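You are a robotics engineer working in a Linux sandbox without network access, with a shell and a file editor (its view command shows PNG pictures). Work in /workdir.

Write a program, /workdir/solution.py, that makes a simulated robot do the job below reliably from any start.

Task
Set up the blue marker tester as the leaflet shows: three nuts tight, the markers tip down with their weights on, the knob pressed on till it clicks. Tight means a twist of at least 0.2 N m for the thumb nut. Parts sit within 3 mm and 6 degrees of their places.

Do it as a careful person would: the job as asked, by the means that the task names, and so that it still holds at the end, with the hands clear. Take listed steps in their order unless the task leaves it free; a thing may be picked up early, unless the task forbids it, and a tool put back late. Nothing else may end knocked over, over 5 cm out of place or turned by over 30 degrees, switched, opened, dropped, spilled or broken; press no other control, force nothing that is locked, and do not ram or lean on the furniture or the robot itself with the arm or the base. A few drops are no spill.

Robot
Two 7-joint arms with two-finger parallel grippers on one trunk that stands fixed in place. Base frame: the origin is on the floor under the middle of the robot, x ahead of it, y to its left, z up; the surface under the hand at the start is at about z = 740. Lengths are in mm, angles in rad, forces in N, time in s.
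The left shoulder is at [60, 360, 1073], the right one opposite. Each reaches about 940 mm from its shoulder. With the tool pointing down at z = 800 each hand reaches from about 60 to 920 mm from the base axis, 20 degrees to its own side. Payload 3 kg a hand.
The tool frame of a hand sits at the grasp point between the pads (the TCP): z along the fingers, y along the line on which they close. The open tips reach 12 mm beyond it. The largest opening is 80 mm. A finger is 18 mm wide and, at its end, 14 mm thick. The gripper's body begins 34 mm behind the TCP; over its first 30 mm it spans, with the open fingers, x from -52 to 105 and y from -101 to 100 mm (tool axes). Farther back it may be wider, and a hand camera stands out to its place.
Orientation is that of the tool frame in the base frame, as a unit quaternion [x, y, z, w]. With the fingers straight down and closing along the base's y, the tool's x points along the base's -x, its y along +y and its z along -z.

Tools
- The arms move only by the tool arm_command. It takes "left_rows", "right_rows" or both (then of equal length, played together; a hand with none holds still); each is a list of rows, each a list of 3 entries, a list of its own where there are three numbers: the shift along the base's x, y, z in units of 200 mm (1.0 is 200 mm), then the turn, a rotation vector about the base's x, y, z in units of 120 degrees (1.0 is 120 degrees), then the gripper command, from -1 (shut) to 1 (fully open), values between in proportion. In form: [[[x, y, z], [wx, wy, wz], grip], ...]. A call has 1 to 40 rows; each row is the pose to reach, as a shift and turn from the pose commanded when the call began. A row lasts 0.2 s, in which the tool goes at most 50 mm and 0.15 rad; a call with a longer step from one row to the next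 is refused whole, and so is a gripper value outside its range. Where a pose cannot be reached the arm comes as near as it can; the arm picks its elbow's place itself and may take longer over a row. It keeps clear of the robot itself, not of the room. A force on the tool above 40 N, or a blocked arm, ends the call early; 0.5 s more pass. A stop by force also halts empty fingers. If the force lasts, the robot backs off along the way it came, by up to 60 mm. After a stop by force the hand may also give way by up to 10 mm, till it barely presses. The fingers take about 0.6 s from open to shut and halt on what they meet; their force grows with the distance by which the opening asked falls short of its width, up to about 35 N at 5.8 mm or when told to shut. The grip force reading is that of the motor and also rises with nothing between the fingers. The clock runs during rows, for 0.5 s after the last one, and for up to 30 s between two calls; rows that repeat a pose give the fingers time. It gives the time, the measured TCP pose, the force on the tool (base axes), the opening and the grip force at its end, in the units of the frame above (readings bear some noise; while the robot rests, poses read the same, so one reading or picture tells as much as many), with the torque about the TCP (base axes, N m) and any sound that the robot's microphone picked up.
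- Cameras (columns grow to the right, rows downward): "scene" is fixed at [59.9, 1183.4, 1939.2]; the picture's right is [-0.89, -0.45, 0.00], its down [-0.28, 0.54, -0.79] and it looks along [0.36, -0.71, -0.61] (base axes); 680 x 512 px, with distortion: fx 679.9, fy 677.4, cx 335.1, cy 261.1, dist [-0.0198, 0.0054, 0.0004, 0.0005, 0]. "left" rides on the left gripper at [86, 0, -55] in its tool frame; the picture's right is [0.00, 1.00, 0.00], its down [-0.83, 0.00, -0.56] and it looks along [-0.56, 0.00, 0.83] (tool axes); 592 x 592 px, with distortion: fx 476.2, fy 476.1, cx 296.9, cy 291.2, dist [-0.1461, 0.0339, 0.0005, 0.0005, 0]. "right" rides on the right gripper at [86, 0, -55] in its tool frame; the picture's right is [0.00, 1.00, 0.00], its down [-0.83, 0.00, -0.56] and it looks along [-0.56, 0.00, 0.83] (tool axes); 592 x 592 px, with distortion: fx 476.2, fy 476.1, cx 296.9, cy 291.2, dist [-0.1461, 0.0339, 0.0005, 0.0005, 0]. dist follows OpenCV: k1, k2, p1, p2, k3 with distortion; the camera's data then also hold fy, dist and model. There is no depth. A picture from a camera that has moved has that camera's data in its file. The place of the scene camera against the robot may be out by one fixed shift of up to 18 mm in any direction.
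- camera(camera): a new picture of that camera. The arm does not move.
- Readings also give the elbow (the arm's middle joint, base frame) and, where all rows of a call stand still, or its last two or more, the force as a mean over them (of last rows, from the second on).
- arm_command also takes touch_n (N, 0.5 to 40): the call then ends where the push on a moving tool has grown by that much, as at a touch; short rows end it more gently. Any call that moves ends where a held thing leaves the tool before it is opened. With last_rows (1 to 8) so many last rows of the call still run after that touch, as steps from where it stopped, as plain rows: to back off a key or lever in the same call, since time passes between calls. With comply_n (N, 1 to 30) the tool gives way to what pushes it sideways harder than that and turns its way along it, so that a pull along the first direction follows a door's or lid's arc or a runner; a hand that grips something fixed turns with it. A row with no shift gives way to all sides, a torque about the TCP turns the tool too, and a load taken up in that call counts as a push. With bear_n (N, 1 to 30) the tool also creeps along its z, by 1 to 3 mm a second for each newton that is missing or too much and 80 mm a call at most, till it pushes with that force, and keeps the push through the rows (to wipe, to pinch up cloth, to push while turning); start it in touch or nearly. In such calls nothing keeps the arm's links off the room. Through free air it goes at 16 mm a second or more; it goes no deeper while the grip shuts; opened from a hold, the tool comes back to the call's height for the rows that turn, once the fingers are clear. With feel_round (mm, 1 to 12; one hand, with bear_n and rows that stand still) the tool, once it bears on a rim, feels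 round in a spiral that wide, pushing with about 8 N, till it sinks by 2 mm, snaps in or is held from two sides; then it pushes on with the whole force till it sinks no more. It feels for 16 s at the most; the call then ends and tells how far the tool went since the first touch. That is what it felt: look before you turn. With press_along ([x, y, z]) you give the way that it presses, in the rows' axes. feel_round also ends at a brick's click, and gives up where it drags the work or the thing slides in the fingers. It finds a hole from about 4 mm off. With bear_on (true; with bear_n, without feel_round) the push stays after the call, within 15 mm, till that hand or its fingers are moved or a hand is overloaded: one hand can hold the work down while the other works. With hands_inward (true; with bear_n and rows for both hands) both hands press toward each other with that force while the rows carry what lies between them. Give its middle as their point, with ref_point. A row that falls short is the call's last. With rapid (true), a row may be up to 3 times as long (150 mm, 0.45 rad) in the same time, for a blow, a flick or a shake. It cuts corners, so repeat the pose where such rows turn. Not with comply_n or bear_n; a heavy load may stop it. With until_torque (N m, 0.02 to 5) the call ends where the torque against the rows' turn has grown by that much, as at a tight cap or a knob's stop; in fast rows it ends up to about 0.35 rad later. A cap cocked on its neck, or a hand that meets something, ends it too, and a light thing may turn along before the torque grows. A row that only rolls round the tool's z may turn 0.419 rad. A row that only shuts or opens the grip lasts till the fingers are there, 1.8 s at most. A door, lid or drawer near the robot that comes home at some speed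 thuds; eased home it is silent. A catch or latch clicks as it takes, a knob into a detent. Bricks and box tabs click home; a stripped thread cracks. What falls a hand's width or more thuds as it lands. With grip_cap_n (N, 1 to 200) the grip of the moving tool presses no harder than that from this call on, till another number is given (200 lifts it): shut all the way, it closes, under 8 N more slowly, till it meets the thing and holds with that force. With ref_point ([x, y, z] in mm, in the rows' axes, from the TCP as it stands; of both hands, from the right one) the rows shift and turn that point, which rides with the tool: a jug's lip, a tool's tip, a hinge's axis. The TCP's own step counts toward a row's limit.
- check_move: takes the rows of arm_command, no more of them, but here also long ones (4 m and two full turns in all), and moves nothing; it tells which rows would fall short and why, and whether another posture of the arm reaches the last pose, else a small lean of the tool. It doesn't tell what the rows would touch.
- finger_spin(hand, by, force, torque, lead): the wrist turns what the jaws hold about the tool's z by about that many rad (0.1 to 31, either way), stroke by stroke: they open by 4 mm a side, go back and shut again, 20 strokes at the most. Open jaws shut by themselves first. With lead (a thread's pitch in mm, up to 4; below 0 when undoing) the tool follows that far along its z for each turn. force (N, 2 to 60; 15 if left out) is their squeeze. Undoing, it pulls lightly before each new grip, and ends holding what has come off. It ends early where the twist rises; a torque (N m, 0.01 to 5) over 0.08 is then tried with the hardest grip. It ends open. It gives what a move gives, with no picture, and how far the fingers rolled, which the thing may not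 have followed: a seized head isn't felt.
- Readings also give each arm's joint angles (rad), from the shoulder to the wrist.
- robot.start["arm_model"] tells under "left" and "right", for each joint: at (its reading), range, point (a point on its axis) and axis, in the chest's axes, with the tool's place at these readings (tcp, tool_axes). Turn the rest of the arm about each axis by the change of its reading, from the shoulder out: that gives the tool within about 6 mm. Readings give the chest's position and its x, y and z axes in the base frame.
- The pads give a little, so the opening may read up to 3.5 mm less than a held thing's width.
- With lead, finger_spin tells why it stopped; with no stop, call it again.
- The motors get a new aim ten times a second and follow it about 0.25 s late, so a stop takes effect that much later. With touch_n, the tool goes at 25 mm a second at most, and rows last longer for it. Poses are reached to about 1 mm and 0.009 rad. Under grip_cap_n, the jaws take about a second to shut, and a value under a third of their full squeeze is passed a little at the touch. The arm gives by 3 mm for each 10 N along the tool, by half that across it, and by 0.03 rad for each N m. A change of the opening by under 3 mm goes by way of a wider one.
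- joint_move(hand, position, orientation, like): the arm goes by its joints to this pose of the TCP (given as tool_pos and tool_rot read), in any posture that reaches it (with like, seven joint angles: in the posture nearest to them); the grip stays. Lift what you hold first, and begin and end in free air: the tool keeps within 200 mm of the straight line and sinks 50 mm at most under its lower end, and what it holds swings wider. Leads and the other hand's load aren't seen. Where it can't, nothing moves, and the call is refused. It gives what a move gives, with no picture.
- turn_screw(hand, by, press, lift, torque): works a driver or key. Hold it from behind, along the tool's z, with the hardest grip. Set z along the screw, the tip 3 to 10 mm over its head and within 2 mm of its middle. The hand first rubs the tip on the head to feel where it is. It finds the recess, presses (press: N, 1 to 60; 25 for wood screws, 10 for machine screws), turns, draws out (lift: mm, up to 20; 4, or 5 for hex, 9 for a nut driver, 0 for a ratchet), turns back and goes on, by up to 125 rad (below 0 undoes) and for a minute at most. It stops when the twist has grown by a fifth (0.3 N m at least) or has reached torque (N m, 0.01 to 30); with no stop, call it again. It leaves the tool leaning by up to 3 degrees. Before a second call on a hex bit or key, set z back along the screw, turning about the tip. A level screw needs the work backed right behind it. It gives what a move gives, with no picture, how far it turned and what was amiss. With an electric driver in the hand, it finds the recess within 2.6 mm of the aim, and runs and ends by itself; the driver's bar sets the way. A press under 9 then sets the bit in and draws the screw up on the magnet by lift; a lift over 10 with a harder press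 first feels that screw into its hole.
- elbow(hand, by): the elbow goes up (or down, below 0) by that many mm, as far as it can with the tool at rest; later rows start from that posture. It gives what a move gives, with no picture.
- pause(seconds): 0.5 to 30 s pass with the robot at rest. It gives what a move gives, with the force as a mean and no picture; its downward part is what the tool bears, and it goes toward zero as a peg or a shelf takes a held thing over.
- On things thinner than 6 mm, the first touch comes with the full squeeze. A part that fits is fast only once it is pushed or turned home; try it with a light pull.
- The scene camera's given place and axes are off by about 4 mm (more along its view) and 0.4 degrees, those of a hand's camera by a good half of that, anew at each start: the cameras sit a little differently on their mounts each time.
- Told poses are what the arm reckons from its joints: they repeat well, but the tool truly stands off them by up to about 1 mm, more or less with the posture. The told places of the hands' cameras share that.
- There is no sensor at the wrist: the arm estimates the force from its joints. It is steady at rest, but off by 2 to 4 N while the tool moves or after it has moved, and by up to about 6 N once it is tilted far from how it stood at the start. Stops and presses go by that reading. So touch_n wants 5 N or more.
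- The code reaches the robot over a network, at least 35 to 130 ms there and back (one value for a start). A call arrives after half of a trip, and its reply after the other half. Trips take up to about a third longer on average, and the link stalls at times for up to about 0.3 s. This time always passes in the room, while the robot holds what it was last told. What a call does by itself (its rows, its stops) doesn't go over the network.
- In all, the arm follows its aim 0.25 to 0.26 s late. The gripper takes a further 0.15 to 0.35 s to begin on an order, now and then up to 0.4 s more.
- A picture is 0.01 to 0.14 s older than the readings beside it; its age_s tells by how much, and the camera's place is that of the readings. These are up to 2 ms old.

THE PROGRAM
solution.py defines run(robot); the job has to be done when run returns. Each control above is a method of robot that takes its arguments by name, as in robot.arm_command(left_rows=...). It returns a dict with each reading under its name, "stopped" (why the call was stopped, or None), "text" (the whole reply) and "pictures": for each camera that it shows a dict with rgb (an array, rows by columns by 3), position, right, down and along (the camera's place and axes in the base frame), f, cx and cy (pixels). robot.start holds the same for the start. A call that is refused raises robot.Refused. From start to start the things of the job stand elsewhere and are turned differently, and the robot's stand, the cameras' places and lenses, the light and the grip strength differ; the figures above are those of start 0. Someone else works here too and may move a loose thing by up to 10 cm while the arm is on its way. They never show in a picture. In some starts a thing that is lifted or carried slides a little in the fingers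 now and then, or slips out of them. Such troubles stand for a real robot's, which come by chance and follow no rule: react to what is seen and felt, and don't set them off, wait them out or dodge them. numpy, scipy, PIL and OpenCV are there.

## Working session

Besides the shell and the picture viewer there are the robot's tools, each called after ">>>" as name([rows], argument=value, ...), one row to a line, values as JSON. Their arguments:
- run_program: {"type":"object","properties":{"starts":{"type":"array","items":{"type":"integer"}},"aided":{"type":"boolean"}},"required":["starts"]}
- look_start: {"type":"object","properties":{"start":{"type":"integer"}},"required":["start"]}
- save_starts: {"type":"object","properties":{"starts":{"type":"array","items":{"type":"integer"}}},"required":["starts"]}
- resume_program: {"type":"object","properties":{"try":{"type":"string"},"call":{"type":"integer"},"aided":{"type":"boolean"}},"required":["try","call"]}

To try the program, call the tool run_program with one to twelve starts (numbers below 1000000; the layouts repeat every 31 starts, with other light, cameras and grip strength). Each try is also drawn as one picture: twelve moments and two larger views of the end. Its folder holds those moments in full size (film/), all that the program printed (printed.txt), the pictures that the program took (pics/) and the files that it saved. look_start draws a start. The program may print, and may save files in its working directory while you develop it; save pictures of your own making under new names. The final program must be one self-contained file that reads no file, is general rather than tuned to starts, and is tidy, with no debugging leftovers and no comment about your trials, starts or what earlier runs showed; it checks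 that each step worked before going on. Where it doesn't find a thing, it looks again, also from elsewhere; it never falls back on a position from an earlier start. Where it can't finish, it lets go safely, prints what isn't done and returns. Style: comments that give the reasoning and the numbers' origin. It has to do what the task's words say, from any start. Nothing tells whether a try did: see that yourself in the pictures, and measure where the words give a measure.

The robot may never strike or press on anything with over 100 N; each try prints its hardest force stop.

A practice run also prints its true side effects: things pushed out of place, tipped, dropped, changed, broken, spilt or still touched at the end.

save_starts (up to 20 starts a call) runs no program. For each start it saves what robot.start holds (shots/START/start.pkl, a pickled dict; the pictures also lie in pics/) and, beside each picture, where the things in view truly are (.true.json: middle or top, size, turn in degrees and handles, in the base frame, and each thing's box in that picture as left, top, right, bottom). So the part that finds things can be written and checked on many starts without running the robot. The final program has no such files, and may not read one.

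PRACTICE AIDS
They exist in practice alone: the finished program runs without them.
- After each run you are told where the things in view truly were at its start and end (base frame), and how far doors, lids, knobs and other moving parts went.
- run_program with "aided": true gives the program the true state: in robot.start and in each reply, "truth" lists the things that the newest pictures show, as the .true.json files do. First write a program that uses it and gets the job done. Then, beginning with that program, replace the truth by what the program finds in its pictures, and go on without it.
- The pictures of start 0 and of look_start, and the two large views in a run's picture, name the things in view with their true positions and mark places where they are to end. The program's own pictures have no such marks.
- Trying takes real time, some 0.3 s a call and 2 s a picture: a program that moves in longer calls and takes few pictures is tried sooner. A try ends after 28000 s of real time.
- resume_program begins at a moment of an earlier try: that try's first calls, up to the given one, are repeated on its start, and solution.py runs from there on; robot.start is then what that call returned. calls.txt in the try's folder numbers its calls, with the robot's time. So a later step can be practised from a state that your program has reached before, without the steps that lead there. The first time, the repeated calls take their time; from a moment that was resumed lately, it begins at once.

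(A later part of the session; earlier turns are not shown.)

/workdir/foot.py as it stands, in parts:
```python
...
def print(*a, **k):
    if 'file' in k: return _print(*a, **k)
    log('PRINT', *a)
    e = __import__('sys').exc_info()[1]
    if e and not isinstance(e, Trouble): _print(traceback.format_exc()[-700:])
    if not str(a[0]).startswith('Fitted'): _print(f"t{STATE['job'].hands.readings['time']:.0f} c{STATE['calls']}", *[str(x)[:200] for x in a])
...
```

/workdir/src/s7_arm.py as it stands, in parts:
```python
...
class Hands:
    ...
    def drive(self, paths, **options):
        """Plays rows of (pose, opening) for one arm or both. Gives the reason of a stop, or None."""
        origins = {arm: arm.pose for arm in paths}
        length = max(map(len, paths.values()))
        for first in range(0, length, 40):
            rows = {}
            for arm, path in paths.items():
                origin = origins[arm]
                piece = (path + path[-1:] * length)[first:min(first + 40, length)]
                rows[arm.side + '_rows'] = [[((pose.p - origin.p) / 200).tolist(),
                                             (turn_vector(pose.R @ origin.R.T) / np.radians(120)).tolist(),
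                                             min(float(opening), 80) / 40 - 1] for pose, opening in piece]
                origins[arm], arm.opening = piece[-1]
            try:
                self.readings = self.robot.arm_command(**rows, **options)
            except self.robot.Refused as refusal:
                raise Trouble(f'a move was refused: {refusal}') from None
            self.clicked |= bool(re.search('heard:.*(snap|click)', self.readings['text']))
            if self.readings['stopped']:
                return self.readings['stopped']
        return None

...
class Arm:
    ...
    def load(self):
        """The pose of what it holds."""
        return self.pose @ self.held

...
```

>>> run_program(starts=[285,293,297,299,302,303,306,307,309,310,314,319])

```text
start 285: the program ran to its end; ended at 1358 s after 592 calls; force stops 0; side effects: none; picture: runs/048_start285/film.png
truly, at the start (base frame, mm): thrust ring middle [627.0, 2.0, 752.0], turned -111.0 degrees; test disc middle [715.0, -320.0, 750.0], turned 21.0 degrees; pillar middle [770.0, 166.0, 785.0], turned -90.0 degrees; pillar middle [770.0, 120.0, 785.0], turned -90.0 degrees; bridge bar middle [599.0, -75.0, 745.0], turned -93.0 degrees; guide bush middle [486.0, 3.0, 755.0], turned 37.0 degrees; test marker middle [820.0, 122.0, 820.0], turned -90.0 degrees; load weight middle [723.0, 39.0, 760.0], turned -90.0 degrees; guide bush middle [729.0, 240.0, 755.0], turned -40.0 degrees; test marker middle [820.0, 74.0, 820.0], turned -90.0 degrees; load weight middle [532.0, 99.0, 754.0], turned 142.0 degrees; guide bush middle [556.0, 70.0, 753.0], turned -87.0 degrees; test marker middle [819.0, 167.0, 820.0], turned -90.0 degrees; load weight middle [514.0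, -89.0, 754.0], turned 168.0 degrees; thumb nut middle [679.0, 277.0, 747.0], turned -11.0 degrees; thumb nut middle [580.0, 157.0, 753.0], turned 87.0 degrees
truly, at the end (base frame, mm): test disc middle [750.0, -90.0, 800.0], turned 43.0 degrees; pillar middle [792.0, -178.0, 815.0], turned -53.0 degrees; pillar middle [792.0, -1.0, 815.0], turned 172.0 degrees; bridge bar middle [792.0, -89.0, 855.0], turned -90.0 degrees; guide bush middle [792.0, -49.0, 859.0], turned 7.0 degrees; test marker middle [791.0, -49.0, 862.0], turned -30.0 degrees; load weight middle [792.0, -131.0, 928.0], turned -121.0 degrees; guide bush middle [792.0, -90.0, 859.0], turned -47.0 degrees; test marker middle [791.0, -90.0, 862.0], turned -60.0 degrees; load weight middle [791.0, -91.0, 928.0], turned 91.0 degrees; guide bush middle [792.0, -129.0, 859.0], turned 122.0 degrees; test marker middle [792.0, -130.0, 862.0], turned -113.0 degrees; load weight middle [790.0, -50.0, 928.0], turned -177.0 degrees; thumb nut middle [792.0, -2.0, 867.0], turned -143.0 degrees; thumb nut middle [792.0, -178.0, 867.0], turned -148.0 degrees; thumb nut middle [750.0, -90.0, 817.0], turned 62.0 degrees
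Fitted the knob.
Fitted the thrust ring.
Fitted the disc.
Fitted the nut on the spindle.
Fitted the left pillar.
Fitted the right pillar.
Fitted the bar.
Fitted the left nut.
Fitted the right nut.
Looking again: the bush is not where it was.
Fitted the left bush.
Fitted the middle bush.
Fitted the right bush.
Fitted the black marker.
Fitted the blue marker.
Fitted the red marker.
Fitted the black marker.
Fitted the left weight.
Fitted the middle weight.
Fitted the right weight.
The tester is set up.

start 293: the program ran to its end; ended at 1140 s after 528 calls; force stops 0; side effects: none; picture: runs/048_start293/film.png
truly, at the start (base frame, mm): thrust ring middle [559.0, -66.0, 745.0], turned 13.0 degrees; test disc middle [702.0, -414.0, 750.0], turned -97.0 degrees; pillar middle [720.0, 66.0, 785.0], turned -90.0 degrees; pillar middle [720.0, 20.0, 785.0], turned -90.0 degrees; bridge bar middle [568.0, -203.0, 745.0], turned -88.0 degrees; guide bush middle [874.0, 51.0, 755.0], turned -175.0 degrees; test marker middle [770.0, 19.0, 820.0], turned -90.0 degrees; load weight middle [491.0, 12.0, 754.0], turned 147.0 degrees; guide bush middle [509.0, -237.0, 755.0], turned 135.0 degrees; test marker middle [770.0, -27.0, 820.0], turned -90.0 degrees; load weight middle [601.0, -163.0, 753.0], turned -96.0 degrees; guide bush middle [620.0, 152.0, 755.0], turned 28.0 degrees; test marker middle [768.0, 66.0, 820.0], turned -90.0 degrees; load weight middle [876.0, 121.0, 754.0], turned -3.0 degrees; thumb nut middle [507.0, -124.0, 747.0], turned 164.0 degrees; thumb nut middle [513.0, -323.0, 747.0], turned 135.0 degrees
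truly, at the end (base frame, mm): test disc middle [700.0, -190.0, 800.0], turned -76.0 degrees; pillar middle [742.0, -278.0, 815.0], turned 151.0 degrees; pillar middle [742.0, -102.0, 815.0], turned 37.0 degrees; bridge bar middle [742.0, -189.0, 855.0], turned -90.0 degrees; guide bush middle [742.0, -230.0, 859.0], turned 92.0 degrees; test marker middle [741.0, -149.0, 862.0], turned -120.0 degrees; load weight middle [739.0, -149.0, 928.0], turned 123.0 degrees; guide bush middle [741.0, -149.0, 859.0], turned 133.0 degrees; test marker middle [741.0, -189.0, 862.0], turned -150.0 degrees; load weight middle [741.0, -232.0, 928.0], turned 77.0 degrees; guide bush middle [741.0, -189.0, 859.0], turned 5.0 degrees; test marker middle [741.0, -230.0, 862.0], turned 15.0 degrees; load weight middle [740.0, -190.0, 928.0], turned -26.0 degrees; thumb nut middle [700.0, -190.0, 817.0], turned 123.0 degrees; thumb nut middle [742.0, -102.0, 867.0], turned 129.0 degrees; thumb nut middle [742.0, -278.0, 867.0], turned -155.0 degrees
Fitted the knob.
Fitted the thrust ring.
Fitted the disc.
Fitted the nut on the spindle.
Fitted the left pillar.
Fitted the right pillar.
Fitted the bar.
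Fitted the left nut.
Fitted the right nut.
Fitted the left bush.
Fitted the middle bush.
Fitted the right bush.
Fitted the black marker.
Fitted the blue marker.
Fitted the red marker.
Fitted the left weight.
Fitted the middle weight.
Fitted the right weight.
The tester is set up.

start 297: the program ran to its end; ended at 1615 s after 749 calls; force stops 0; side effects: none; picture: runs/048_start297/film.png
truly, at the start (base frame, mm): thrust ring middle [653.0, 10.0, 745.0], turned 111.0 degrees; test disc middle [583.0, -311.0, 750.0], turned 37.0 degrees; pillar middle [770.0, 166.0, 785.0], turned -90.0 degrees; pillar middle [770.0, 120.0, 785.0], turned -90.0 degrees; bridge bar middle [604.0, -97.0, 745.0], turned -91.0 degrees; guide bush middle [443.0, 7.0, 755.0], turned 81.0 degrees; test marker middle [820.0, 118.0, 820.0], turned -90.0 degrees; load weight middle [925.0, 204.0, 754.0], turned -33.0 degrees; guide bush middle [593.0, -42.0, 765.0], turned -85.0 degrees; test marker middle [820.0, 72.0, 820.0], turned -90.0 degrees; load weight middle [615.0, 230.0, 754.0], turned 130.0 degrees; guide bush middle [544.0, 153.0, 755.0], turned -66.0 degrees; test marker middle [818.0, 166.0, 820.0], turned -90.0 degrees; load weight middle [539.0, -135.0, 754.0], turned -134.0 degrees; thumb nut middle [686.0, 90.0, 757.0], turned -119.0 degrees; thumb nut middle [589.0, 14.0, 752.0], turned 131.0 degrees
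truly, at the end (base frame, mm): test disc middle [749.0, -90.0, 800.0], turned 44.0 degrees; pillar middle [792.0, -178.0, 815.0], turned -16.0 degrees; pillar middle [792.0, -2.0, 815.0], turned -18.0 degrees; bridge bar middle [792.0, -90.0, 855.0], turned -90.0 degrees; guide bush middle [793.0, -130.0, 859.0], turned 57.0 degrees; test marker middle [793.0, -51.0, 862.0], turned -29.0 degrees; load weight middle [794.0, -131.0, 928.0], turned -116.0 degrees; guide bush middle [792.0, -50.0, 859.0], turned -115.0 degrees; test marker middle [793.0, -90.0, 862.0], turned -67.0 degrees; load weight middle [794.0, -90.0, 928.0], turned 130.0 degrees; guide bush middle [792.0, -90.0, 859.0], turned -75.0 degrees; test marker middle [793.0, -130.0, 862.0], turned -38.0 degrees; thumb nut middle [750.0, -90.0, 817.0], turned -70.0 degrees; thumb nut middle [792.0, -2.0, 867.0], turned 35.0 degrees; thumb nut middle [792.0, -178.0, 867.0], turned -80.0 degrees; speed knob middle [692.0, -172.0, 789.0], turned 172.0 degrees
Fitted the knob.
Fitted the thrust ring.
Fitted the disc.
Looking again: the nut slipped out of the right hand.
Fitted the nut on the spindle.
Fitted the left pillar.
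Fitted the right pillar.
Looking again: the bar slipped out of the right hand.
Fitted the bar.
Fitted the left nut.
Fitted the right nut.
Fitted the left bush.
Fitted the middle bush.
Fitted the right bush.
Fitted the black marker.
Fitted the blue marker.
Fitted the red marker.
Fitted the left weight.
Fitted the middle weight.
Fitted the right weight.
Fitted the left weight.
Fitted the right weight.
Fitted the left weight.
Fitted the right weight.
Fitted the left weight.
Fitted the left weight.
Fitted the black marker.
Fitted the left weight.
The tester is set up.

start 299: the program ran to its end; ended at 1267 s after 487 calls; force stops 0; side effects: none; picture: runs/048_start299/film.png
truly, at the start (base frame, mm): thrust ring middle [628.0, -35.0, 752.0], turned 66.0 degrees; test disc middle [686.0, -373.0, 750.0], turned 102.0 degrees; pillar middle [770.0, 116.0, 785.0], turned -90.0 degrees; pillar middle [770.0, 70.0, 785.0], turned -90.0 degrees; bridge bar middle [610.0, -140.0, 745.0], turned -90.0 degrees; guide bush middle [505.0, -154.0, 755.0], turned -66.0 degrees; test marker middle [820.0, 68.0, 820.0], turned -90.0 degrees; load weight middle [509.0, 108.0, 754.0], turned 81.0 degrees; guide bush middle [767.0, 246.0, 755.0], turned 150.0 degrees; test marker middle [820.0, 22.0, 820.0], turned -90.0 degrees; load weight middle [597.0, -194.0, 764.0], turned 143.0 degrees; guide bush middle [526.0, -228.0, 755.0], turned -30.0 degrees; test marker middle [818.0, 116.0, 820.0], turned -90.0 degrees; load weight middle [562.0, -130.0, 753.0], turned -90.0 degrees; thumb nut middle [787.0, 167.0, 747.0], turned -135.0 degrees; thumb nut middle [705.0, 202.0, 747.0], turned 148.0 degrees
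truly, at the end (base frame, mm): test disc middle [750.0, -140.0, 800.0], turned 117.0 degrees; pillar middle [792.0, -52.0, 815.0], turned -105.0 degrees; pillar middle [783.0, 69.0, 759.0], turned -15.0 degrees; bridge bar middle [498.0, 200.0, 745.0], turned -135.0 degrees; guide bush middle [505.0, -154.0, 755.0], turned -66.0 degrees; test marker middle [820.0, 68.0, 820.0], turned -90.0 degrees; load weight middle [509.0, 108.0, 754.0], turned 81.0 degrees; guide bush middle [767.0, 246.0, 755.0], turned 150.0 degrees; test marker middle [820.0, 22.0, 820.0], turned -90.0 degrees; load weight middle [537.0, -17.0, 754.0], turned 158.0 degrees; guide bush middle [526.0, -228.0, 755.0], turned -30.0 degrees; test marker middle [818.0, 116.0, 820.0], turned -90.0 degrees; load weight middle [562.0, -130.0, 753.0], turned -90.0 degrees; thumb nut middle [787.0, 167.0, 747.0], turned -135.0 degrees; thumb nut middle [705.0, 202.0, 747.0], turned 148.0 degrees; thumb nut middle [750.0, -140.0, 817.0], turned -123.0 degrees
Fitted the knob.
Fitted the thrust ring.
Fitted the disc.
Fitted the nut on the spindle.
Looking again: the pillar slipped out of the right hand.
Looking again: no way to get at the pillar.
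Looking again: no way to get at the pillar.
Looking again: no way to get at the pillar.
Fitted the left pillar.
Looking again: no way to get at the pillar.
Looking again: no way to get at the pillar.
Looking again: no way to get at the pillar.
Looking again: no way to get at the pillar.
Looking again: no way to get at the pillar.
Looking again: no way to get at the pillar.
Looking again: no way to get at the pillar.
Looking again: no way to get at the pillar.
Looking again: no way to get at the pillar.
Looking again: no way to get at the pillar.
Looking again: no way to get at the pillar.
Looking again: no way to get at the pillar.
Not done: the right pillar, the bar, the left nut, the right nut, the left bush, the middle bush, the right bush, the black marker, the blue marker, the red marker, the left weight, the middle weight, the right weight.

start 302: the program ran to its end; ended at 1327 s after 613 calls; force stops 0; side effects: none; picture: runs/048_start302/film.png
truly, at the start (base frame, mm): thrust ring middle [838.0, 181.0, 745.0], turned -145.0 degrees; test disc middle [721.0, -368.0, 750.0], turned -107.0 degrees; pillar middle [770.0, 116.0, 785.0], turned -90.0 degrees; pillar middle [770.0, 70.0, 785.0], turned -90.0 degrees; bridge bar middle [480.0, 95.0, 745.0], turned -77.0 degrees; guide bush middle [601.0, -191.0, 755.0], turned -2.0 degrees; test marker middle [820.0, 68.0, 820.0], turned -90.0 degrees; load weight middle [558.0, 117.0, 754.0], turned 31.0 degrees; guide bush middle [693.0, 246.0, 755.0], turned 140.0 degrees; test marker middle [820.0, 22.0, 820.0], turned -90.0 degrees; load weight middle [782.0, 199.0, 754.0], turned -69.0 degrees; guide bush middle [693.0, 105.0, 765.0], turned -161.0 degrees; test marker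 middle [818.0, 116.0, 820.0], turned -90.0 degrees; load weight middle [850.0, -126.0, 754.0], turned -130.0 degrees; thumb nut middle [618.0, -110.0, 747.0], turned 93.0 degrees; thumb nut middle [617.0, 216.0, 747.0], turned -134.0 degrees
truly, at the end (base frame, mm): test disc middle [750.0, -140.0, 800.0], turned -92.0 degrees; pillar middle [791.0, -228.0, 815.0], turned -9.0 degrees; pillar middle [792.0, -52.0, 815.0], turned -17.0 degrees; bridge bar middle [792.0, -139.0, 855.0], turned -90.0 degrees; guide bush middle [792.0, -100.0, 859.0], turned 5.0 degrees; test marker middle [792.0, -101.0, 862.0], turned -73.0 degrees; load weight middle [791.0, -142.0, 928.0], turned 61.0 degrees; guide bush middle [792.0, -180.0, 859.0], turned -2.0 degrees; test marker middle [792.0, -141.0, 862.0], turned -68.0 degrees; load weight middle [792.0, -182.0, 928.0], turned -177.0 degrees; guide bush middle [792.0, -140.0, 859.0], turned -176.0 degrees; test marker middle [792.0, -181.0, 862.0], turned -61.0 degrees; load weight middle [792.0, -103.0, 928.0], turned -55.0 degrees; thumb nut middle [750.0, -140.0, 817.0], turned 128.0 degrees; thumb nut middle [792.0, -228.0, 867.0], turned -162.0 degrees; thumb nut middle [792.0, -52.0, 867.0], turned 144.0 degrees
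Looking again: the knob is not where it was.
Fitted the knob.
Fitted the thrust ring.
Fitted the disc.
Fitted the nut on the spindle.
Fitted the left pillar.
Fitted the right pillar.
Fitted the bar.
Fitted the left nut.
Fitted the right nut.
Fitted the left bush.
Fitted the middle bush.
Fitted the right bush.
Fitted the black marker.
Fitted the blue marker.
Fitted the red marker.
Fitted the left weight.
Fitted the middle weight.
Looking again: the weight slipped out of the right hand.
Looking again: the weight slipped out of the right hand.
Fitted the right weight.
The tester is set up.

start 303: the program ran to its end; ended at 1157 s after 535 calls; force stops 0; side effects: none; picture: runs/048_start303/film.png
truly, at the start (base frame, mm): thrust ring middle [803.0, 223.0, 745.0], turned 116.0 degrees; test disc middle [611.0, -312.0, 750.0], turned 92.0 degrees; pillar middle [720.0, 166.0, 785.0], turned -90.0 degrees; pillar middle [720.0, 120.0, 785.0], turned -90.0 degrees; bridge bar middle [560.0, -90.0, 745.0], turned -90.0 degrees; guide bush middle [508.0, 88.0, 755.0], turned -108.0 degrees; test marker middle [770.0, 118.0, 820.0], turned -90.0 degrees; load weight middle [659.0, 301.0, 754.0], turned 11.0 degrees; guide bush middle [426.0, 13.0, 755.0], turned -97.0 degrees; test marker middle [770.0, 72.0, 820.0], turned -90.0 degrees; load weight middle [606.0, -96.0, 754.0], turned -174.0 degrees; guide bush middle [532.0, 238.0, 755.0], turned 11.0 degrees; test marker middle [768.0, 166.0, 820.0], turned -90.0 degrees; load weight middle [510.0, 161.0, 753.0], turned -84.0 degrees; thumb nut middle [615.0, 246.0, 747.0], turned 135.0 degrees; thumb nut middle [455.0, 120.0, 747.0], turned -135.0 degrees
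truly, at the end (base frame, mm): test disc middle [700.0, -90.0, 800.0], turned 110.0 degrees; pillar middle [742.0, -178.0, 815.0], turned 172.0 degrees; pillar middle [742.0, -2.0, 815.0], turned -8.0 degrees; bridge bar middle [742.0, -90.0, 855.0], turned -90.0 degrees; guide bush middle [742.0, -50.0, 859.0], turned -130.0 degrees; test marker middle [742.0, -50.0, 862.0], turned -31.0 degrees; load weight middle [742.0, -91.0, 928.0], turned -102.0 degrees; guide bush middle [742.0, -90.0, 859.0], turned -119.0 degrees; test marker middle [742.0, -90.0, 862.0], turned -97.0 degrees; load weight middle [740.0, -51.0, 928.0], turned -113.0 degrees; guide bush middle [742.0, -129.0, 859.0], turned -17.0 degrees; test marker middle [742.0, -129.0, 862.0], turned -128.0 degrees; load weight middle [741.0, -129.0, 928.0], turned 139.0 degrees; thumb nut middle [742.0, -178.0, 867.0], turned 123.0 degrees; thumb nut middle [742.0, -2.0, 867.0], turned -153.0 degrees; thumb nut middle [700.0, -90.0, 817.0], turned -144.0 degrees
Fitted the knob.
Fitted the thrust ring.
Looking again: the disc is not where it was.
Fitted the disc.
Fitted the nut on the spindle.
Fitted the left pillar.
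Fitted the right pillar.
Fitted the bar.
Fitted the left nut.
Fitted the right nut.
Fitted the left bush.
Fitted the middle bush.
Fitted the right bush.
Fitted the black marker.
Fitted the blue marker.
Fitted the red marker.
Fitted the left weight.
Fitted the middle weight.
Fitted the right weight.
Fitted the right weight.
Fitted the right weight.
The tester is set up.

start 306: the program ran to its end; ended at 1673 s after 731 calls; force stops 0; side effects: none; picture: runs/048_start306/film.png
truly, at the start (base frame, mm): thrust ring middle [488.0, 120.0, 745.0], turned 18.0 degrees; test disc middle [598.0, -365.0, 750.0], turned 64.0 degrees; pillar middle [766.0, 130.0, 785.0], turned -89.0 degrees; pillar middle [767.0, 84.0, 785.0], turned -89.0 degrees; bridge bar middle [597.0, -115.0, 745.0], turned -89.0 degrees; guide bush middle [636.0, -212.0, 755.0], turned -17.0 degrees; test marker middle [817.0, 84.0, 820.0], turned -89.0 degrees; load weight middle [909.0, 185.0, 754.0], turned -63.0 degrees; guide bush middle [538.0, 31.0, 755.0], turned 40.0 degrees; test marker middle [818.0, 38.0, 820.0], turned -89.0 degrees; load weight middle [624.0, 206.0, 754.0], turned 140.0 degrees; guide bush middle [474.0, -147.0, 755.0], turned -171.0 degrees; test marker middle [814.0, 131.0, 820.0], turned -89.0 degrees; load weight middle [652.0, -115.0, 754.0], turned -38.0 degrees; thumb nut middle [507.0, -60.0, 747.0], turned -36.0 degrees; thumb nut middle [501.0, -209.0, 747.0], turned -135.0 degrees
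truly, at the end (base frame, mm): test disc middle [750.0, -140.0, 800.0], turned 79.0 degrees; bridge bar middle [792.0, -140.0, 855.0], turned -90.0 degrees; guide bush middle [792.0, -100.0, 859.0], turned 36.0 degrees; test marker middle [792.0, -100.0, 862.0], turned -37.0 degrees; load weight middle [909.0, 185.0, 754.0], turned -63.0 degrees; guide bush middle [792.0, -140.0, 859.0], turned 17.0 degrees; test marker middle [792.0, -140.0, 862.0], turned -74.0 degrees; load weight middle [624.0, 206.0, 754.0], turned 140.0 degrees; guide bush middle [792.0, -180.0, 859.0], turned -179.0 degrees; test marker middle [850.0, -150.0, 748.0], turned 11.0 degrees; load weight middle [652.0, -115.0, 754.0], turned -38.0 degrees; thumb nut middle [750.0, -140.0, 817.0], turned -72.0 degrees; thumb nut middle [792.0, -52.0, 867.0], turned -164.0 degrees; thumb nut middle [792.0, -228.0, 867.0], turned 37.0 degrees; speed knob middle [692.0, -222.0, 789.0], turned 82.0 degrees; ink core middle [640.0, -504.0, 794.0], turned -90.0 degrees
Fitted the knob.
Fitted the thrust ring.
Fitted the disc.
Fitted the nut on the spindle.
Fitted the left pillar.
Fitted the right pillar.
Fitted the bar.
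Fitted the left nut.
Fitted the right nut.
Fitted the left bush.
Fitted the middle bush.
Fitted the right bush.
Fitted the black marker.
Fitted the blue marker.
Looking again: the marker is not where it was.
Fitted the blue marker.
Fitted the blue marker.
Looking again: no marker is to be seen.
Looking again: the marker is not where it was.
Looking again: no way to get at the marker.
Looking again: no way to get at the marker.
Looking again: no way to get at the marker.
Looking again: no way to get at the marker.
Looking again: no way to get at the marker.
Looking again: no way to get at the marker.
Looking again: no way to get at the marker.
Looking again: no way to get at the marker.
Looking again: no way to get at the marker.
Not done: the red marker, the left weight, the middle weight, the right weight.

start 307: the program ran to its end; ended at 1433 s after 649 calls; force stops 0; side effects: none; picture: runs/048_start307/film.png
truly, at the start (base frame, mm): thrust ring middle [490.0, 131.0, 745.0], turned 34.0 degrees; test disc middle [692.0, -300.0, 750.0], turned 89.0 degrees; pillar middle [720.0, 166.0, 785.0], turned -90.0 degrees; pillar middle [720.0, 120.0, 785.0], turned -90.0 degrees; bridge bar middle [494.0, -83.0, 745.0], turned 73.0 degrees; guide bush middle [453.0, -73.0, 753.0], turned -89.0 degrees; test marker middle [770.0, 118.0, 820.0], turned -90.0 degrees; load weight middle [577.0, -62.0, 754.0], turned 158.0 degrees; guide bush middle [903.0, 197.0, 755.0], turned 10.0 degrees; test marker middle [770.0, 72.0, 820.0], turned -90.0 degrees; load weight middle [420.0, 126.0, 754.0], turned -7.0 degrees; guide bush middle [453.0, 63.0, 755.0], turned 38.0 degrees; test marker middle [768.0, 166.0, 820.0], turned -90.0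 degrees; load weight middle [777.0, 240.0, 754.0], turned -4.0 degrees; thumb nut middle [605.0, 281.0, 747.0], turned -64.0 degrees; thumb nut middle [519.0, 12.0, 757.0], turned 146.0 degrees
truly, at the end (base frame, mm): test disc middle [700.0, -90.0, 800.0], turned 103.0 degrees; pillar middle [742.0, -178.0, 815.0], turned -145.0 degrees; pillar middle [742.0, -2.0, 815.0], turned -31.0 degrees; bridge bar middle [742.0, -90.0, 855.0], turned 90.0 degrees; guide bush middle [742.0, -90.0, 859.0], turned 20.0 degrees; test marker middle [741.0, -50.0, 862.0], turned -44.0 degrees; load weight middle [740.0, -49.0, 928.0], turned -157.0 degrees; guide bush middle [741.0, -130.0, 859.0], turned -19.0 degrees; test marker middle [741.0, -90.0, 862.0], turned -98.0 degrees; load weight middle [740.0, -130.0, 928.0], turned -37.0 degrees; guide bush middle [742.0, -50.0, 859.0], turned 16.0 degrees; test marker middle [741.0, -130.0, 862.0], turned -45.0 degrees; load weight middle [740.0, -89.0, 928.0], turned -86.0 degrees; thumb nut middle [742.0, -178.0, 867.0], turned -77.0 degrees; thumb nut middle [742.0, -2.0, 867.0], turned 127.0 degrees; thumb nut middle [700.0, -90.0, 817.0], turned 128.0 degrees
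Fitted the knob.
Fitted the thrust ring.
Looking again: the disc slipped out of the right hand.
Fitted the disc.
Fitted the nut on the spindle.
Fitted the left pillar.
Looking again: the pillar slipped out of the right hand.
Fitted the right pillar.
Fitted the bar.
Fitted the left nut.
Fitted the right nut.
Fitted the left bush.
Fitted the middle bush.
Fitted the right bush.
Fitted the black marker.
Fitted the blue marker.
Fitted the red marker.
Fitted the left weight.
Fitted the middle weight.
Fitted the right weight.
Fitted the right weight.
Fitted the middle weight.
Fitted the middle weight.
Fitted the middle weight.
The tester is set up.

start 309: the program ran to its end; ended at 1275 s after 609 calls; force stops 0; side effects: none; picture: runs/048_start309/film.png
truly, at the start (base frame, mm): thrust ring middle [800.0, -123.0, 749.0], turned -17.0 degrees; test disc middle [718.0, -444.0, 750.0], turned 86.0 degrees; pillar middle [717.0, 71.0, 785.0], turned -92.0 degrees; pillar middle [715.0, 25.0, 785.0], turned -92.0 degrees; bridge bar middle [496.0, -395.0, 745.0], turned -136.0 degrees; guide bush middle [568.0, -232.0, 755.0], turned -141.0 degrees; test marker middle [765.0, 22.0, 820.0], turned -92.0 degrees; load weight middle [741.0, 175.0, 754.0], turned 109.0 degrees; guide bush middle [476.0, -96.0, 755.0], turned 114.0 degrees; test marker middle [764.0, -24.0, 820.0], turned -92.0 degrees; load weight middle [537.0, -69.0, 753.0], turned -6.0 degrees; guide bush middle [597.0, 221.0, 755.0], turned -167.0 degrees; test marker middle [766.0, 69.0, 820.0], turned -92.0 degrees; thumb nut middle [442.0, 130.0, 747.0], turned 48.0 degrees; thumb nut middle [538.0, -102.0, 747.0], turned 59.0 degrees; thumb nut middle [516.0, -232.0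, 747.0], turned 179.0 degrees
truly, at the end (base frame, mm): test disc middle [700.0, -190.0, 800.0], turned -147.0 degrees; pillar middle [742.0, -278.0, 815.0], turned -164.0 degrees; pillar middle [742.0, -102.0, 815.0], turned 164.0 degrees; bridge bar middle [742.0, -189.0, 855.0], turned -90.0 degrees; guide bush middle [742.0, -149.0, 859.0], turned -133.0 degrees; test marker middle [742.0, -150.0, 862.0], turned -113.0 degrees; load weight middle [743.0, -191.0, 928.0], turned 56.0 degrees; guide bush middle [742.0, -190.0, 859.0], turned 107.0 degrees; test marker middle [743.0, -190.0, 862.0], turned -157.0 degrees; load weight middle [741.0, -232.0, 928.0], turned -42.0 degrees; guide bush middle [742.0, -230.0, 859.0], turned -178.0 degrees; test marker middle [742.0, -230.0, 862.0], turned 8.0 degrees; load weight middle [742.0, -152.0, 928.0], turned -41.0 degrees; thumb nut middle [742.0, -278.0, 867.0], turned -19.0 degrees; thumb nut middle [700.0, -190.0, 817.0], turned 16.0 degrees; thumb nut middle [742.0, -102.0, 867.0], turned 177.0 degrees
Fitted the knob.
Fitted the thrust ring.
Fitted the disc.
Fitted the nut on the spindle.
Fitted the left pillar.
Fitted the right pillar.
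Fitted the bar.
Fitted the left nut.
Fitted the right nut.
Fitted the left bush.
Fitted the middle bush.
Fitted the right bush.
Fitted the black marker.
Fitted the blue marker.
Fitted the red marker.
Fitted the left weight.
Fitted the middle weight.
Fitted the right weight.
Fitted the left weight.
Fitted the right weight.
Fitted the right weight.
The tester is set up.

start 310: the program ran to its end; ended at 1160 s after 490 calls; force stops 0; side effects: none; picture: runs/048_start310/film.png
truly, at the start (base frame, mm): thrust ring middle [668.0, 43.0, 752.0], turned -63.0 degrees; test disc middle [809.0, -326.0, 750.0], turned -86.0 degrees; pillar middle [770.0, 166.0, 785.0], turned -90.0 degrees; pillar middle [770.0, 120.0, 785.0], turned -90.0 degrees; bridge bar middle [536.0, -362.0, 745.0], turned 176.0 degrees; guide bush middle [555.0, -91.0, 755.0], turned 113.0 degrees; test marker middle [820.0, 119.0, 820.0], turned -90.0 degrees; load weight middle [877.0, 276.0, 754.0], turned 167.0 degrees; guide bush middle [815.0, 254.0, 755.0], turned 31.0 degrees; test marker middle [820.0, 73.0, 820.0], turned -90.0 degrees; load weight middle [604.0, 79.0, 764.0], turned -172.0 degrees; guide bush middle [553.0, 95.0, 755.0], turned 77.0 degrees; test marker middle [818.0, 166.0, 820.0], turned -90.0 degrees; load weight middle [509.0, -23.0, 754.0], turned -52.0 degrees; thumb nut middle [595.0, 21.0, 747.0], turned -7.0 degrees; thumb nut middle [611.0, -179.0, 747.0], turned 131.0 degrees
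truly, at the end (base frame, mm): test disc middle [750.0, -90.0, 800.0], turned -64.0 degrees; pillar middle [792.0, -177.0, 815.0], turned -151.0 degrees; pillar middle [792.0, -1.0, 815.0], turned 172.0 degrees; bridge bar middle [792.0, -89.0, 855.0], turned -90.0 degrees; guide bush middle [792.0, -49.0, 859.0], turned 129.0 degrees; test marker middle [792.0, -50.0, 862.0], turned -32.0 degrees; load weight middle [792.0, -132.0, 928.0], turned 70.0 degrees; guide bush middle [792.0, -130.0, 859.0], turned -13.0 degrees; test marker middle [792.0, -90.0, 862.0], turned -68.0 degrees; load weight middle [791.0, -51.0, 928.0], turned -135.0 degrees; guide bush middle [792.0, -90.0, 859.0], turned 33.0 degrees; test marker middle [792.0, -130.0, 862.0], turned -37.0 degrees; load weight middle [791.0, -92.0, 928.0], turned -52.0 degrees; thumb nut middle [792.0, -2.0, 867.0], turned -79.0 degrees; thumb nut middle [750.0, -90.0, 817.0], turned 114.0 degrees; thumb nut middle [792.0, -178.0, 867.0], turned -80.0 degrees
Fitted the knob.
Fitted the thrust ring.
Fitted the disc.
Fitted the nut on the spindle.
Fitted the left pillar.
Fitted the right pillar.
Fitted the bar.
Fitted the left nut.
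Fitted the right nut.
Fitted the left bush.
Fitted the middle bush.
Fitted the right bush.
Fitted the black marker.
Fitted the blue marker.
Fitted the red marker.
Fitted the blue marker.
Fitted the left weight.
Fitted the middle weight.
Fitted the right weight.
The tester is set up.

start 314: the program ran to its end; ended at 1142 s after 522 calls; force stops 0; side effects: none; picture: runs/048_start314/film.png
truly, at the start (base frame, mm): thrust ring middle [939.0, 263.0, 745.0], turned 51.0 degrees; test disc middle [680.0, -231.0, 750.0], turned 72.0 degrees; pillar middle [720.0, 266.0, 785.0], turned -90.0 degrees; pillar middle [720.0, 220.0, 785.0], turned -90.0 degrees; bridge bar middle [541.0, 7.0, 745.0], turned -90.0 degrees; guide bush middle [549.0, 182.0, 765.0], turned -121.0 degrees; test marker middle [770.0, 219.0, 820.0], turned -90.0 degrees; load weight middle [606.0, 101.0, 754.0], turned 146.0 degrees; guide bush middle [723.0, 158.0, 765.0], turned 28.0 degrees; test marker middle [770.0, 173.0, 820.0], turned -90.0 degrees; load weight middle [424.0, 49.0, 754.0], turned 10.0 degrees; guide bush middle [403.0, 129.0, 755.0], turned -73.0 degrees; test marker middle [768.0, 266.0, 820.0], turned -90.0 degrees; load weight middle [486.0, 51.0, 754.0], turned -48.0 degrees; thumb nut middle [437.0, 242.0, 747.0], turned 89.0 degrees; thumb nut middle [605.0, 47.0, 747.0], turned -34.0 degrees
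truly, at the end (base frame, mm): test disc middle [701.0, 10.0, 800.0], turned -153.0 degrees; pillar middle [742.0, -78.0, 815.0], turned -45.0 degrees; pillar middle [742.0, 98.0, 815.0], turned -17.0 degrees; bridge bar middle [742.0, 11.0, 855.0], turned -90.0 degrees; guide bush middle [742.0, 10.0, 859.0], turned -151.0 degrees; test marker middle [742.0, 50.0, 862.0], turned -29.0 degrees; load weight middle [740.0, 49.0, 928.0], turned 86.0 degrees; guide bush middle [742.0, 50.0, 859.0], turned -18.0 degrees; test marker middle [742.0, 9.0, 862.0], turned -45.0 degrees; load weight middle [741.0, -28.0, 928.0], turned -5.0 degrees; guide bush middle [742.0, -29.0, 859.0], turned -65.0 degrees; test marker middle [742.0, -29.0, 862.0], turned -126.0 degrees; load weight middle [743.0, 8.0, 928.0], turned -26.0 degrees; thumb nut middle [742.0, -78.0, 867.0], turned 33.0 degrees; thumb nut middle [700.0, 10.0, 817.0], turned 17.0 degrees; thumb nut middle [742.0, 98.0, 867.0], turned -125.0 degrees
Looking again: the fingers met something at the ring.
Fitted the knob.
Fitted the thrust ring.
Fitted the disc.
Fitted the nut on the spindle.
Fitted the left pillar.
Fitted the right pillar.
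Fitted the bar.
Fitted the left nut.
Fitted the right nut.
Fitted the left bush.
Fitted the middle bush.
Fitted the right bush.
Fitted the black marker.
Fitted the blue marker.
Fitted the red marker.
Fitted the black marker.
Fitted the left weight.
Fitted the middle weight.
Fitted the right weight.
The tester is set up.

start 319: the program ran to its end; ended at 1130 s after 513 calls; force stops 0; side effects: none; picture: runs/048_start319/film.png
truly, at the start (base frame, mm): thrust ring middle [564.0, -71.0, 755.0], turned 37.0 degrees; test disc middle [724.0, -336.0, 750.0], turned -180.0 degrees; pillar middle [720.0, 166.0, 785.0], turned -90.0 degrees; pillar middle [720.0, 120.0, 785.0], turned -90.0 degrees; bridge bar middle [560.0, -90.0, 745.0], turned -90.0 degrees; guide bush middle [492.0, 49.0, 755.0], turned -28.0 degrees; test marker middle [770.0, 119.0, 820.0], turned -90.0 degrees; load weight middle [758.0, 251.0, 754.0], turned -170.0 degrees; guide bush middle [536.0, -286.0, 753.0], turned 142.0 degrees; test marker middle [770.0, 73.0, 820.0], turned -90.0 degrees; load weight middle [858.0, 173.0, 754.0], turned 76.0 degrees; guide bush middle [444.0, -106.0, 755.0], turned 95.0 degrees; test marker middle [768.0, 166.0, 820.0], turned -90.0 degrees; load weight middle [603.0, 6.0, 754.0], turned -114.0 degrees; thumb nut middle [450.0, -16.0, 747.0], turned 42.0 degrees; thumb nut middle [443.0, 147.0, 747.0], turned 47.0 degrees
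truly, at the end (base frame, mm): test disc middle [701.0, -90.0, 800.0], turned -134.0 degrees; pillar middle [742.0, -178.0, 815.0], turned 172.0 degrees; pillar middle [742.0, -1.0, 815.0], turned -16.0 degrees; bridge bar middle [742.0, -89.0, 855.0], turned -90.0 degrees; guide bush middle [742.0, -50.0, 859.0], turned -50.0 degrees; test marker middle [741.0, -50.0, 862.0], turned -31.0 degrees; load weight middle [740.0, -131.0, 928.0], turned -164.0 degrees; guide bush middle [742.0, -130.0, 859.0], turned 76.0 degrees; test marker middle [742.0, -90.0, 862.0], turned -101.0 degrees; load weight middle [741.0, -92.0, 928.0], turned 53.0 degrees; guide bush middle [742.0, -90.0, 859.0], turned 84.0 degrees; test marker middle [742.0, -130.0, 862.0], turned -38.0 degrees; load weight middle [740.0, -50.0, 928.0], turned -47.0 degrees; thumb nut middle [742.0, -2.0, 867.0], turned 47.0 degrees; thumb nut middle [742.0, -178.0, 867.0], turned -14.0 degrees; thumb nut middle [700.0, -90.0, 817.0], turned 94.0 degrees
Fitted the knob.
Fitted the thrust ring.
Fitted the disc.
Fitted the nut on the spindle.
Fitted the left pillar.
Fitted the right pillar.
Fitted the bar.
Fitted the left nut.
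Fitted the right nut.
Fitted the left bush.
Fitted the middle bush.
Fitted the right bush.
Fitted the black marker.
Fitted the blue marker.
Fitted the red marker.
Fitted the blue marker.
Fitted the left weight.
Fitted the middle weight.
Fitted the right weight.
The tester is set up.
```

```bash
cd /workdir; ls runs/048_start306; ls runs/048_start306/pics | wc -l; ls runs/048_start306/pics | grep png | tr '\n' ' ' | cut -c1-3000 | tail -c 1900; echo; sed -n 440,520p runs/048_start306/calls.txt | tr '\n' ';' | sed 's/arm_command/A/g; s/ s / /g'; cat runs/048_start306/pics/$(ls runs/048_start306/pics | grep json | tail -1)
```

```text
calls.txt
film
film.png
pics
printed.txt
solution.py
526
ng 431_right.png 435_right.png 442_right.png 444_right.png 449_right.png 453_right.png 455_right.png 458_left.png 459_right.png 461_left.png 462_right.png 464_left.png 465_right.png 467_left.png 468_right.png 471_left.png 472_right.png 474_left.png 475_right.png 478_right.png 480_right.png 482_right.png 484_right.png 491_right.png 495_right.png 497_right.png 499_right.png 501_right.png 507_right.png 509_right.png 511_right.png 515_right.png 517_right.png 519_right.png 523_left.png 524_right.png 526_left.png 527_right.png 529_left.png 530_right.png 532_left.png 533_right.png 535_left.png 536_right.png 538_left.png 539_right.png 543_right.png 545_right.png 547_right.png 549_right.png 551_right.png 554_left.png 555_right.png 557_left.png 558_right.png 560_left.png 561_right.png 563_left.png 564_right.png 566_left.png 567_right.png 569_left.png 570_right.png 576_left.png 577_right.png 579_left.png 580_right.png 582_left.png 583_right.png 585_left.png 586_right.png 588_left.png 589_right.png 591_left.png 592_right.png 595_right.png 597_right.png 599_right.png 603_left.png 604_right.png 606_left.png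 607_right.png 609_left.png 610_right.png 612_left.png 613_right.png 615_left.png 616_right.png 618_left.png 619_right.png 622_right.png 624_right.png 626_right.png 630_left.png 631_right.png 633_left.png 634_right.png 636_left.png 637_right.png 640_left.png 641_right.png 643_left.png 644_right.png 646_left.png 647_right.png 650_right.png 652_right.png 654_right.png 657_left.png 658_right.png 660_left.png 661_right.png 663_left.png 664_right.png 666_left.png 667_right.png 669_left.png 670_right.png 672_left.png 673_right.png 677_right.png 679_right.png 681_right.png 685_left.png 686_right.png 688_left.png 689_right.png 691_left.png 692_right.png 694_left.png 695_right.png 697_left.png 698_right.png 700_left.png 701_right.png 704_right.png 706_right.png 708_right.png 712_left.png

440 1032.0 A;441 1033.5 A;442 1038.3 A;443 1038.5 camera;444 1041.0 A;445 1041.1 camera;446 1043.6 A;447 1043.7 camera;448 1048.2 A;449 1048.3 camera;450 1050.2 A;451 1052.7 A;452 1055.0 A;453 1056.2 A;454 1057.2 A;455 1057.4 camera;456 1059.4 A;457 1059.5 camera;458 1061.5 A;459 1061.7 camera;460 1063.3 A;461 1064.7 A;462 1069.6 A;463 1069.8 camera;464 1072.2 A;465 1072.4 camera;466 1074.8 A;467 1075.0 camera;468 1080.1 A;469 1083.2 A;470 1083.4 camera;471 1083.5 camera;472 1085.6 A;473 1085.7 camera;474 1085.9 camera;475 1088.2 A;476 1088.3 camera;477 1088.4 camera;478 1090.7 A;479 1090.8 camera;480 1091.0 camera;481 1097.9 A;482 1098.0 camera;483 1098.2 camera;484 1100.2 A;485 1100.4 camera;486 1100.5 camera;487 1133.8 A;488 1141.1 A;489 1141.2 camera;490 1143.7 A;491 1143.8 camera;492 1146.3 A;493 1146.5 camera;494 1150.9 A;495 1151.0 camera;496 1152.8 A;497 1152.9 camera;498 1157.4 A;499 1160.5 A;500 1160.7 camera;501 1160.8 camera;502 1162.9 A;503 1163.1 camera;504 1163.2 camera;505 1165.4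 A;506 1165.5 camera;507 1165.7 camera;508 1167.9 A;509 1168.1 camera;510 1168.2 camera;511 1175.1 A;512 1175.2 camera;513 1175.4 camera;514 1177.5 A;515 1177.6 camera;516 1177.8 camera;517 1214.0 A;518 1220.3 A;519 1225.4 joint_move;520 1228.0 A;{"position": [677.8, -266.6, 1014.9], "right": [-0.7443, 0.6679, 0.0013], "down": [0.4449, 0.4945, 0.7467], "along": [0.498, 0.5563, -0.6652], "f": 476.2, "cx": 296.9, "cy": 291.2, "fy": 476.1, "dist": [-0.1461, 0.0339, 0.0005, 0.0005, 0], "model": "radial", "age_s": 0.043}
```

View /workdir/runs/048_start306/film.png

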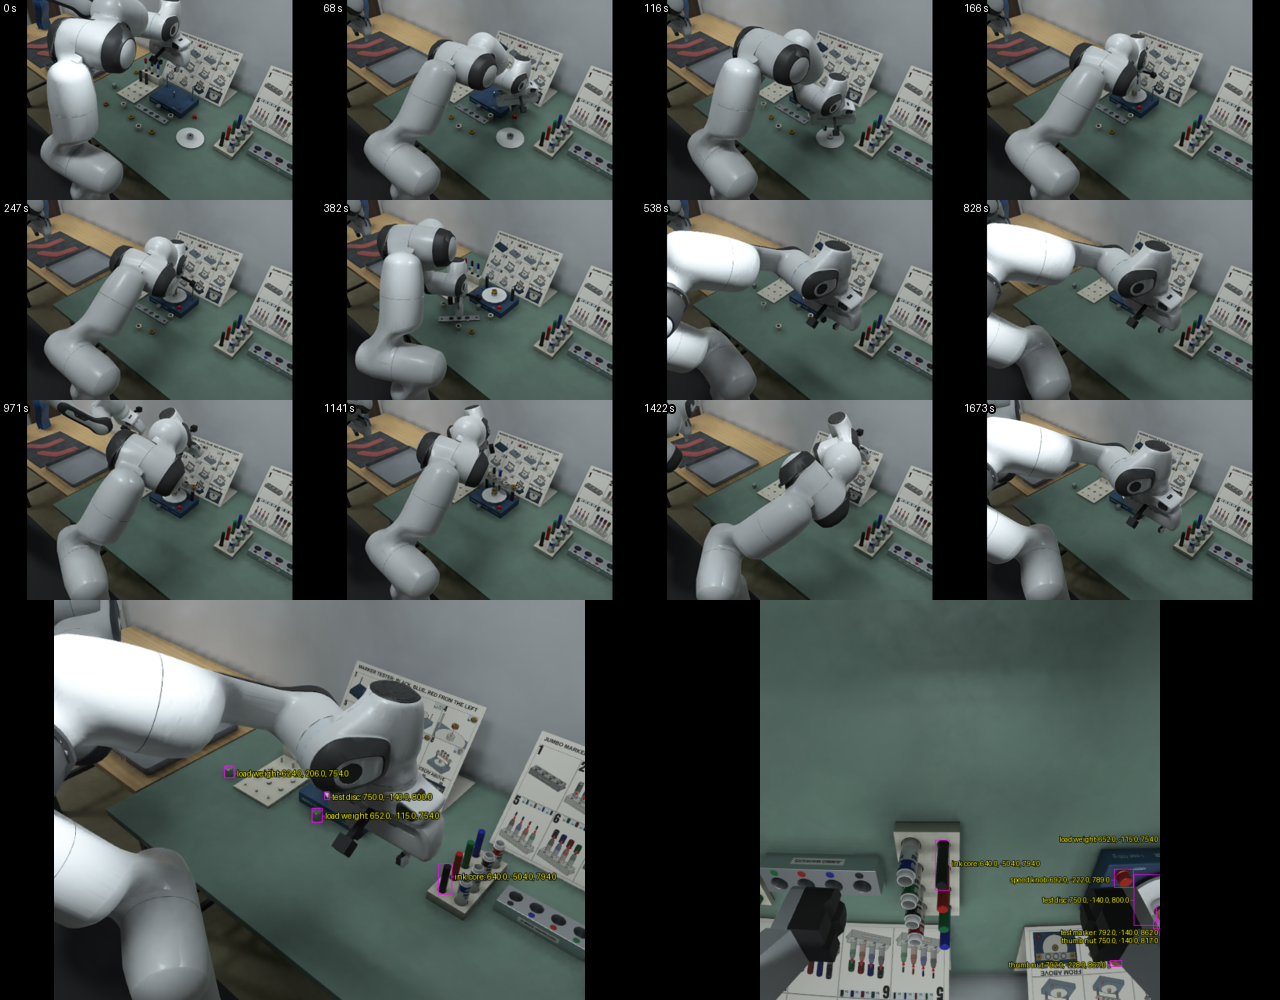

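View /workdir/runs/048_start299/film.png

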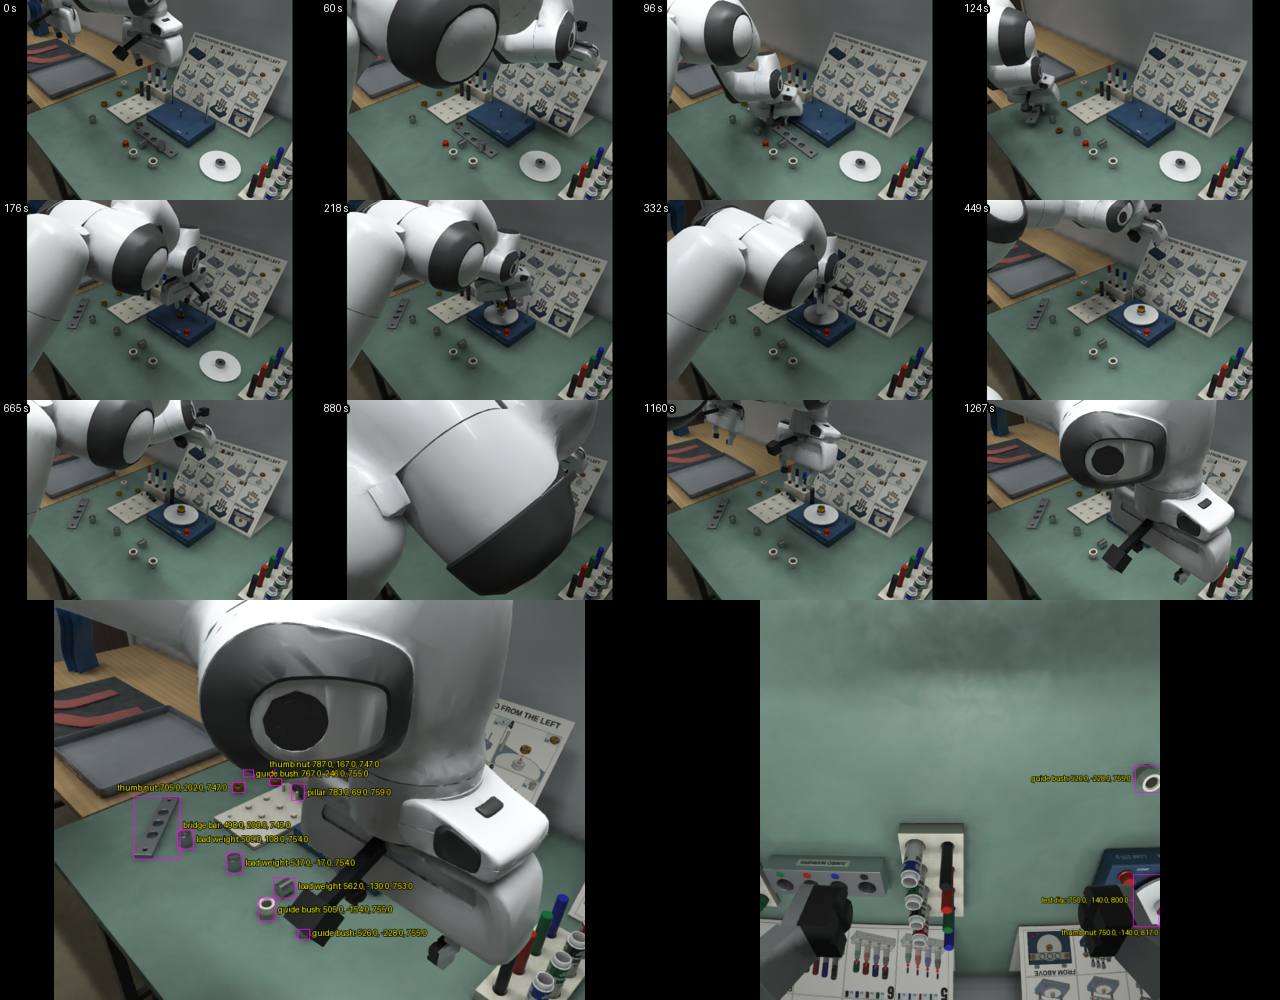

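```bash
cd /workdir; cat > /tmp/sheet.py <<'EOF'
import sys,glob,cv2,numpy as np,os
run=sys.argv[1]; a,b=int(sys.argv[2]),int(sys.argv[3]); size=int(sys.argv[4]) if len(sys.argv)>4 else 360
fs=[f for f in sorted(glob.glob(f'/workdir/runs/{run}/pics/*.png')) if a<=int(os.path.basename(f)[:3])<=b]
ims=[]
for f in fs:
    im=cv2.resize(cv2.imread(f),(size,size),interpolation=cv2.INTER_AREA); im=(255*(im/255)**0.75).astype(np.uint8)
    cv2.putText(im,os.path.basename(f)[:-4],(4,16),0,0.55,(0,255,255),2); ims.append(im)
n=min(len(ims),1500//size)
while len(ims)%n: ims.append(np.zeros_like(ims[0]))
cv2.imwrite('/tmp/g.png',np.vstack([np.hstack(ims[i:i+n]) for i in range(0,len(ims),n)]))
EOF
python /tmp/sheet.py 048_start306 425 455; sed -n 425,440p runs/048_start306/calls.txt | tr '\n' ';' | sed 's/arm_command/A/g; s/ s / /g'; for f in runs/048_start306/pics/4[2-5]*.json; do echo -n "$(basename $f) "; python -c "import json,sys;d=json.load(open('$f'));print(d['position'],d['along'])"; done | head -16
```

```text
425 1004.2 A;426 1011.4 A;427 1011.6 camera;428 1014.0 A;429 1014.2 camera;430 1016.6 A;431 1016.8 camera;432 1020.7 A;433 1020.8 camera;434 1022.9 A;435 1025.3 A;436 1027.6 A;437 1028.9 A;438 1029.9 A;439 1030.0 camera;440 1032.0 A;422_right.json [632.1, 19.6, 1076.7] [0.4761, 0.2947, -0.8286]
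429_right.json [736.1, -275.0, 1020.6] [0.4548, 0.7853, -0.42]
431_right.json [736.1, -274.6, 1000.8] [0.4851, 0.8393, -0.2455]
435_right.json [736.4, -274.7, 1000.5] [0.487, 0.839, -0.2427]
442_right.json [745.5, -277.3, 1001.1] [0.4379, 0.8644, -0.2471]
444_right.json [744.2, -274.3, 984.5] [0.4517, 0.8865, -0.1004]
449_right.json [746.7, -270.9, 876.0] [0.5152, 0.8571, -0.0035]
453_right.json [748.1, -258.9, 1028.6] [0.2699, 0.4907, -0.8284]
455_right.json [715.6, -215.0, 1032.8] [0.2695, 0.491, -0.8284]
458_left.json [453.6, 209.4, 1139.5] [0.279, 0.0042, -0.9603]
459_right.json [454.8, -170.8, 1140.4] [0.2774, 0.0002, -0.9607]
```

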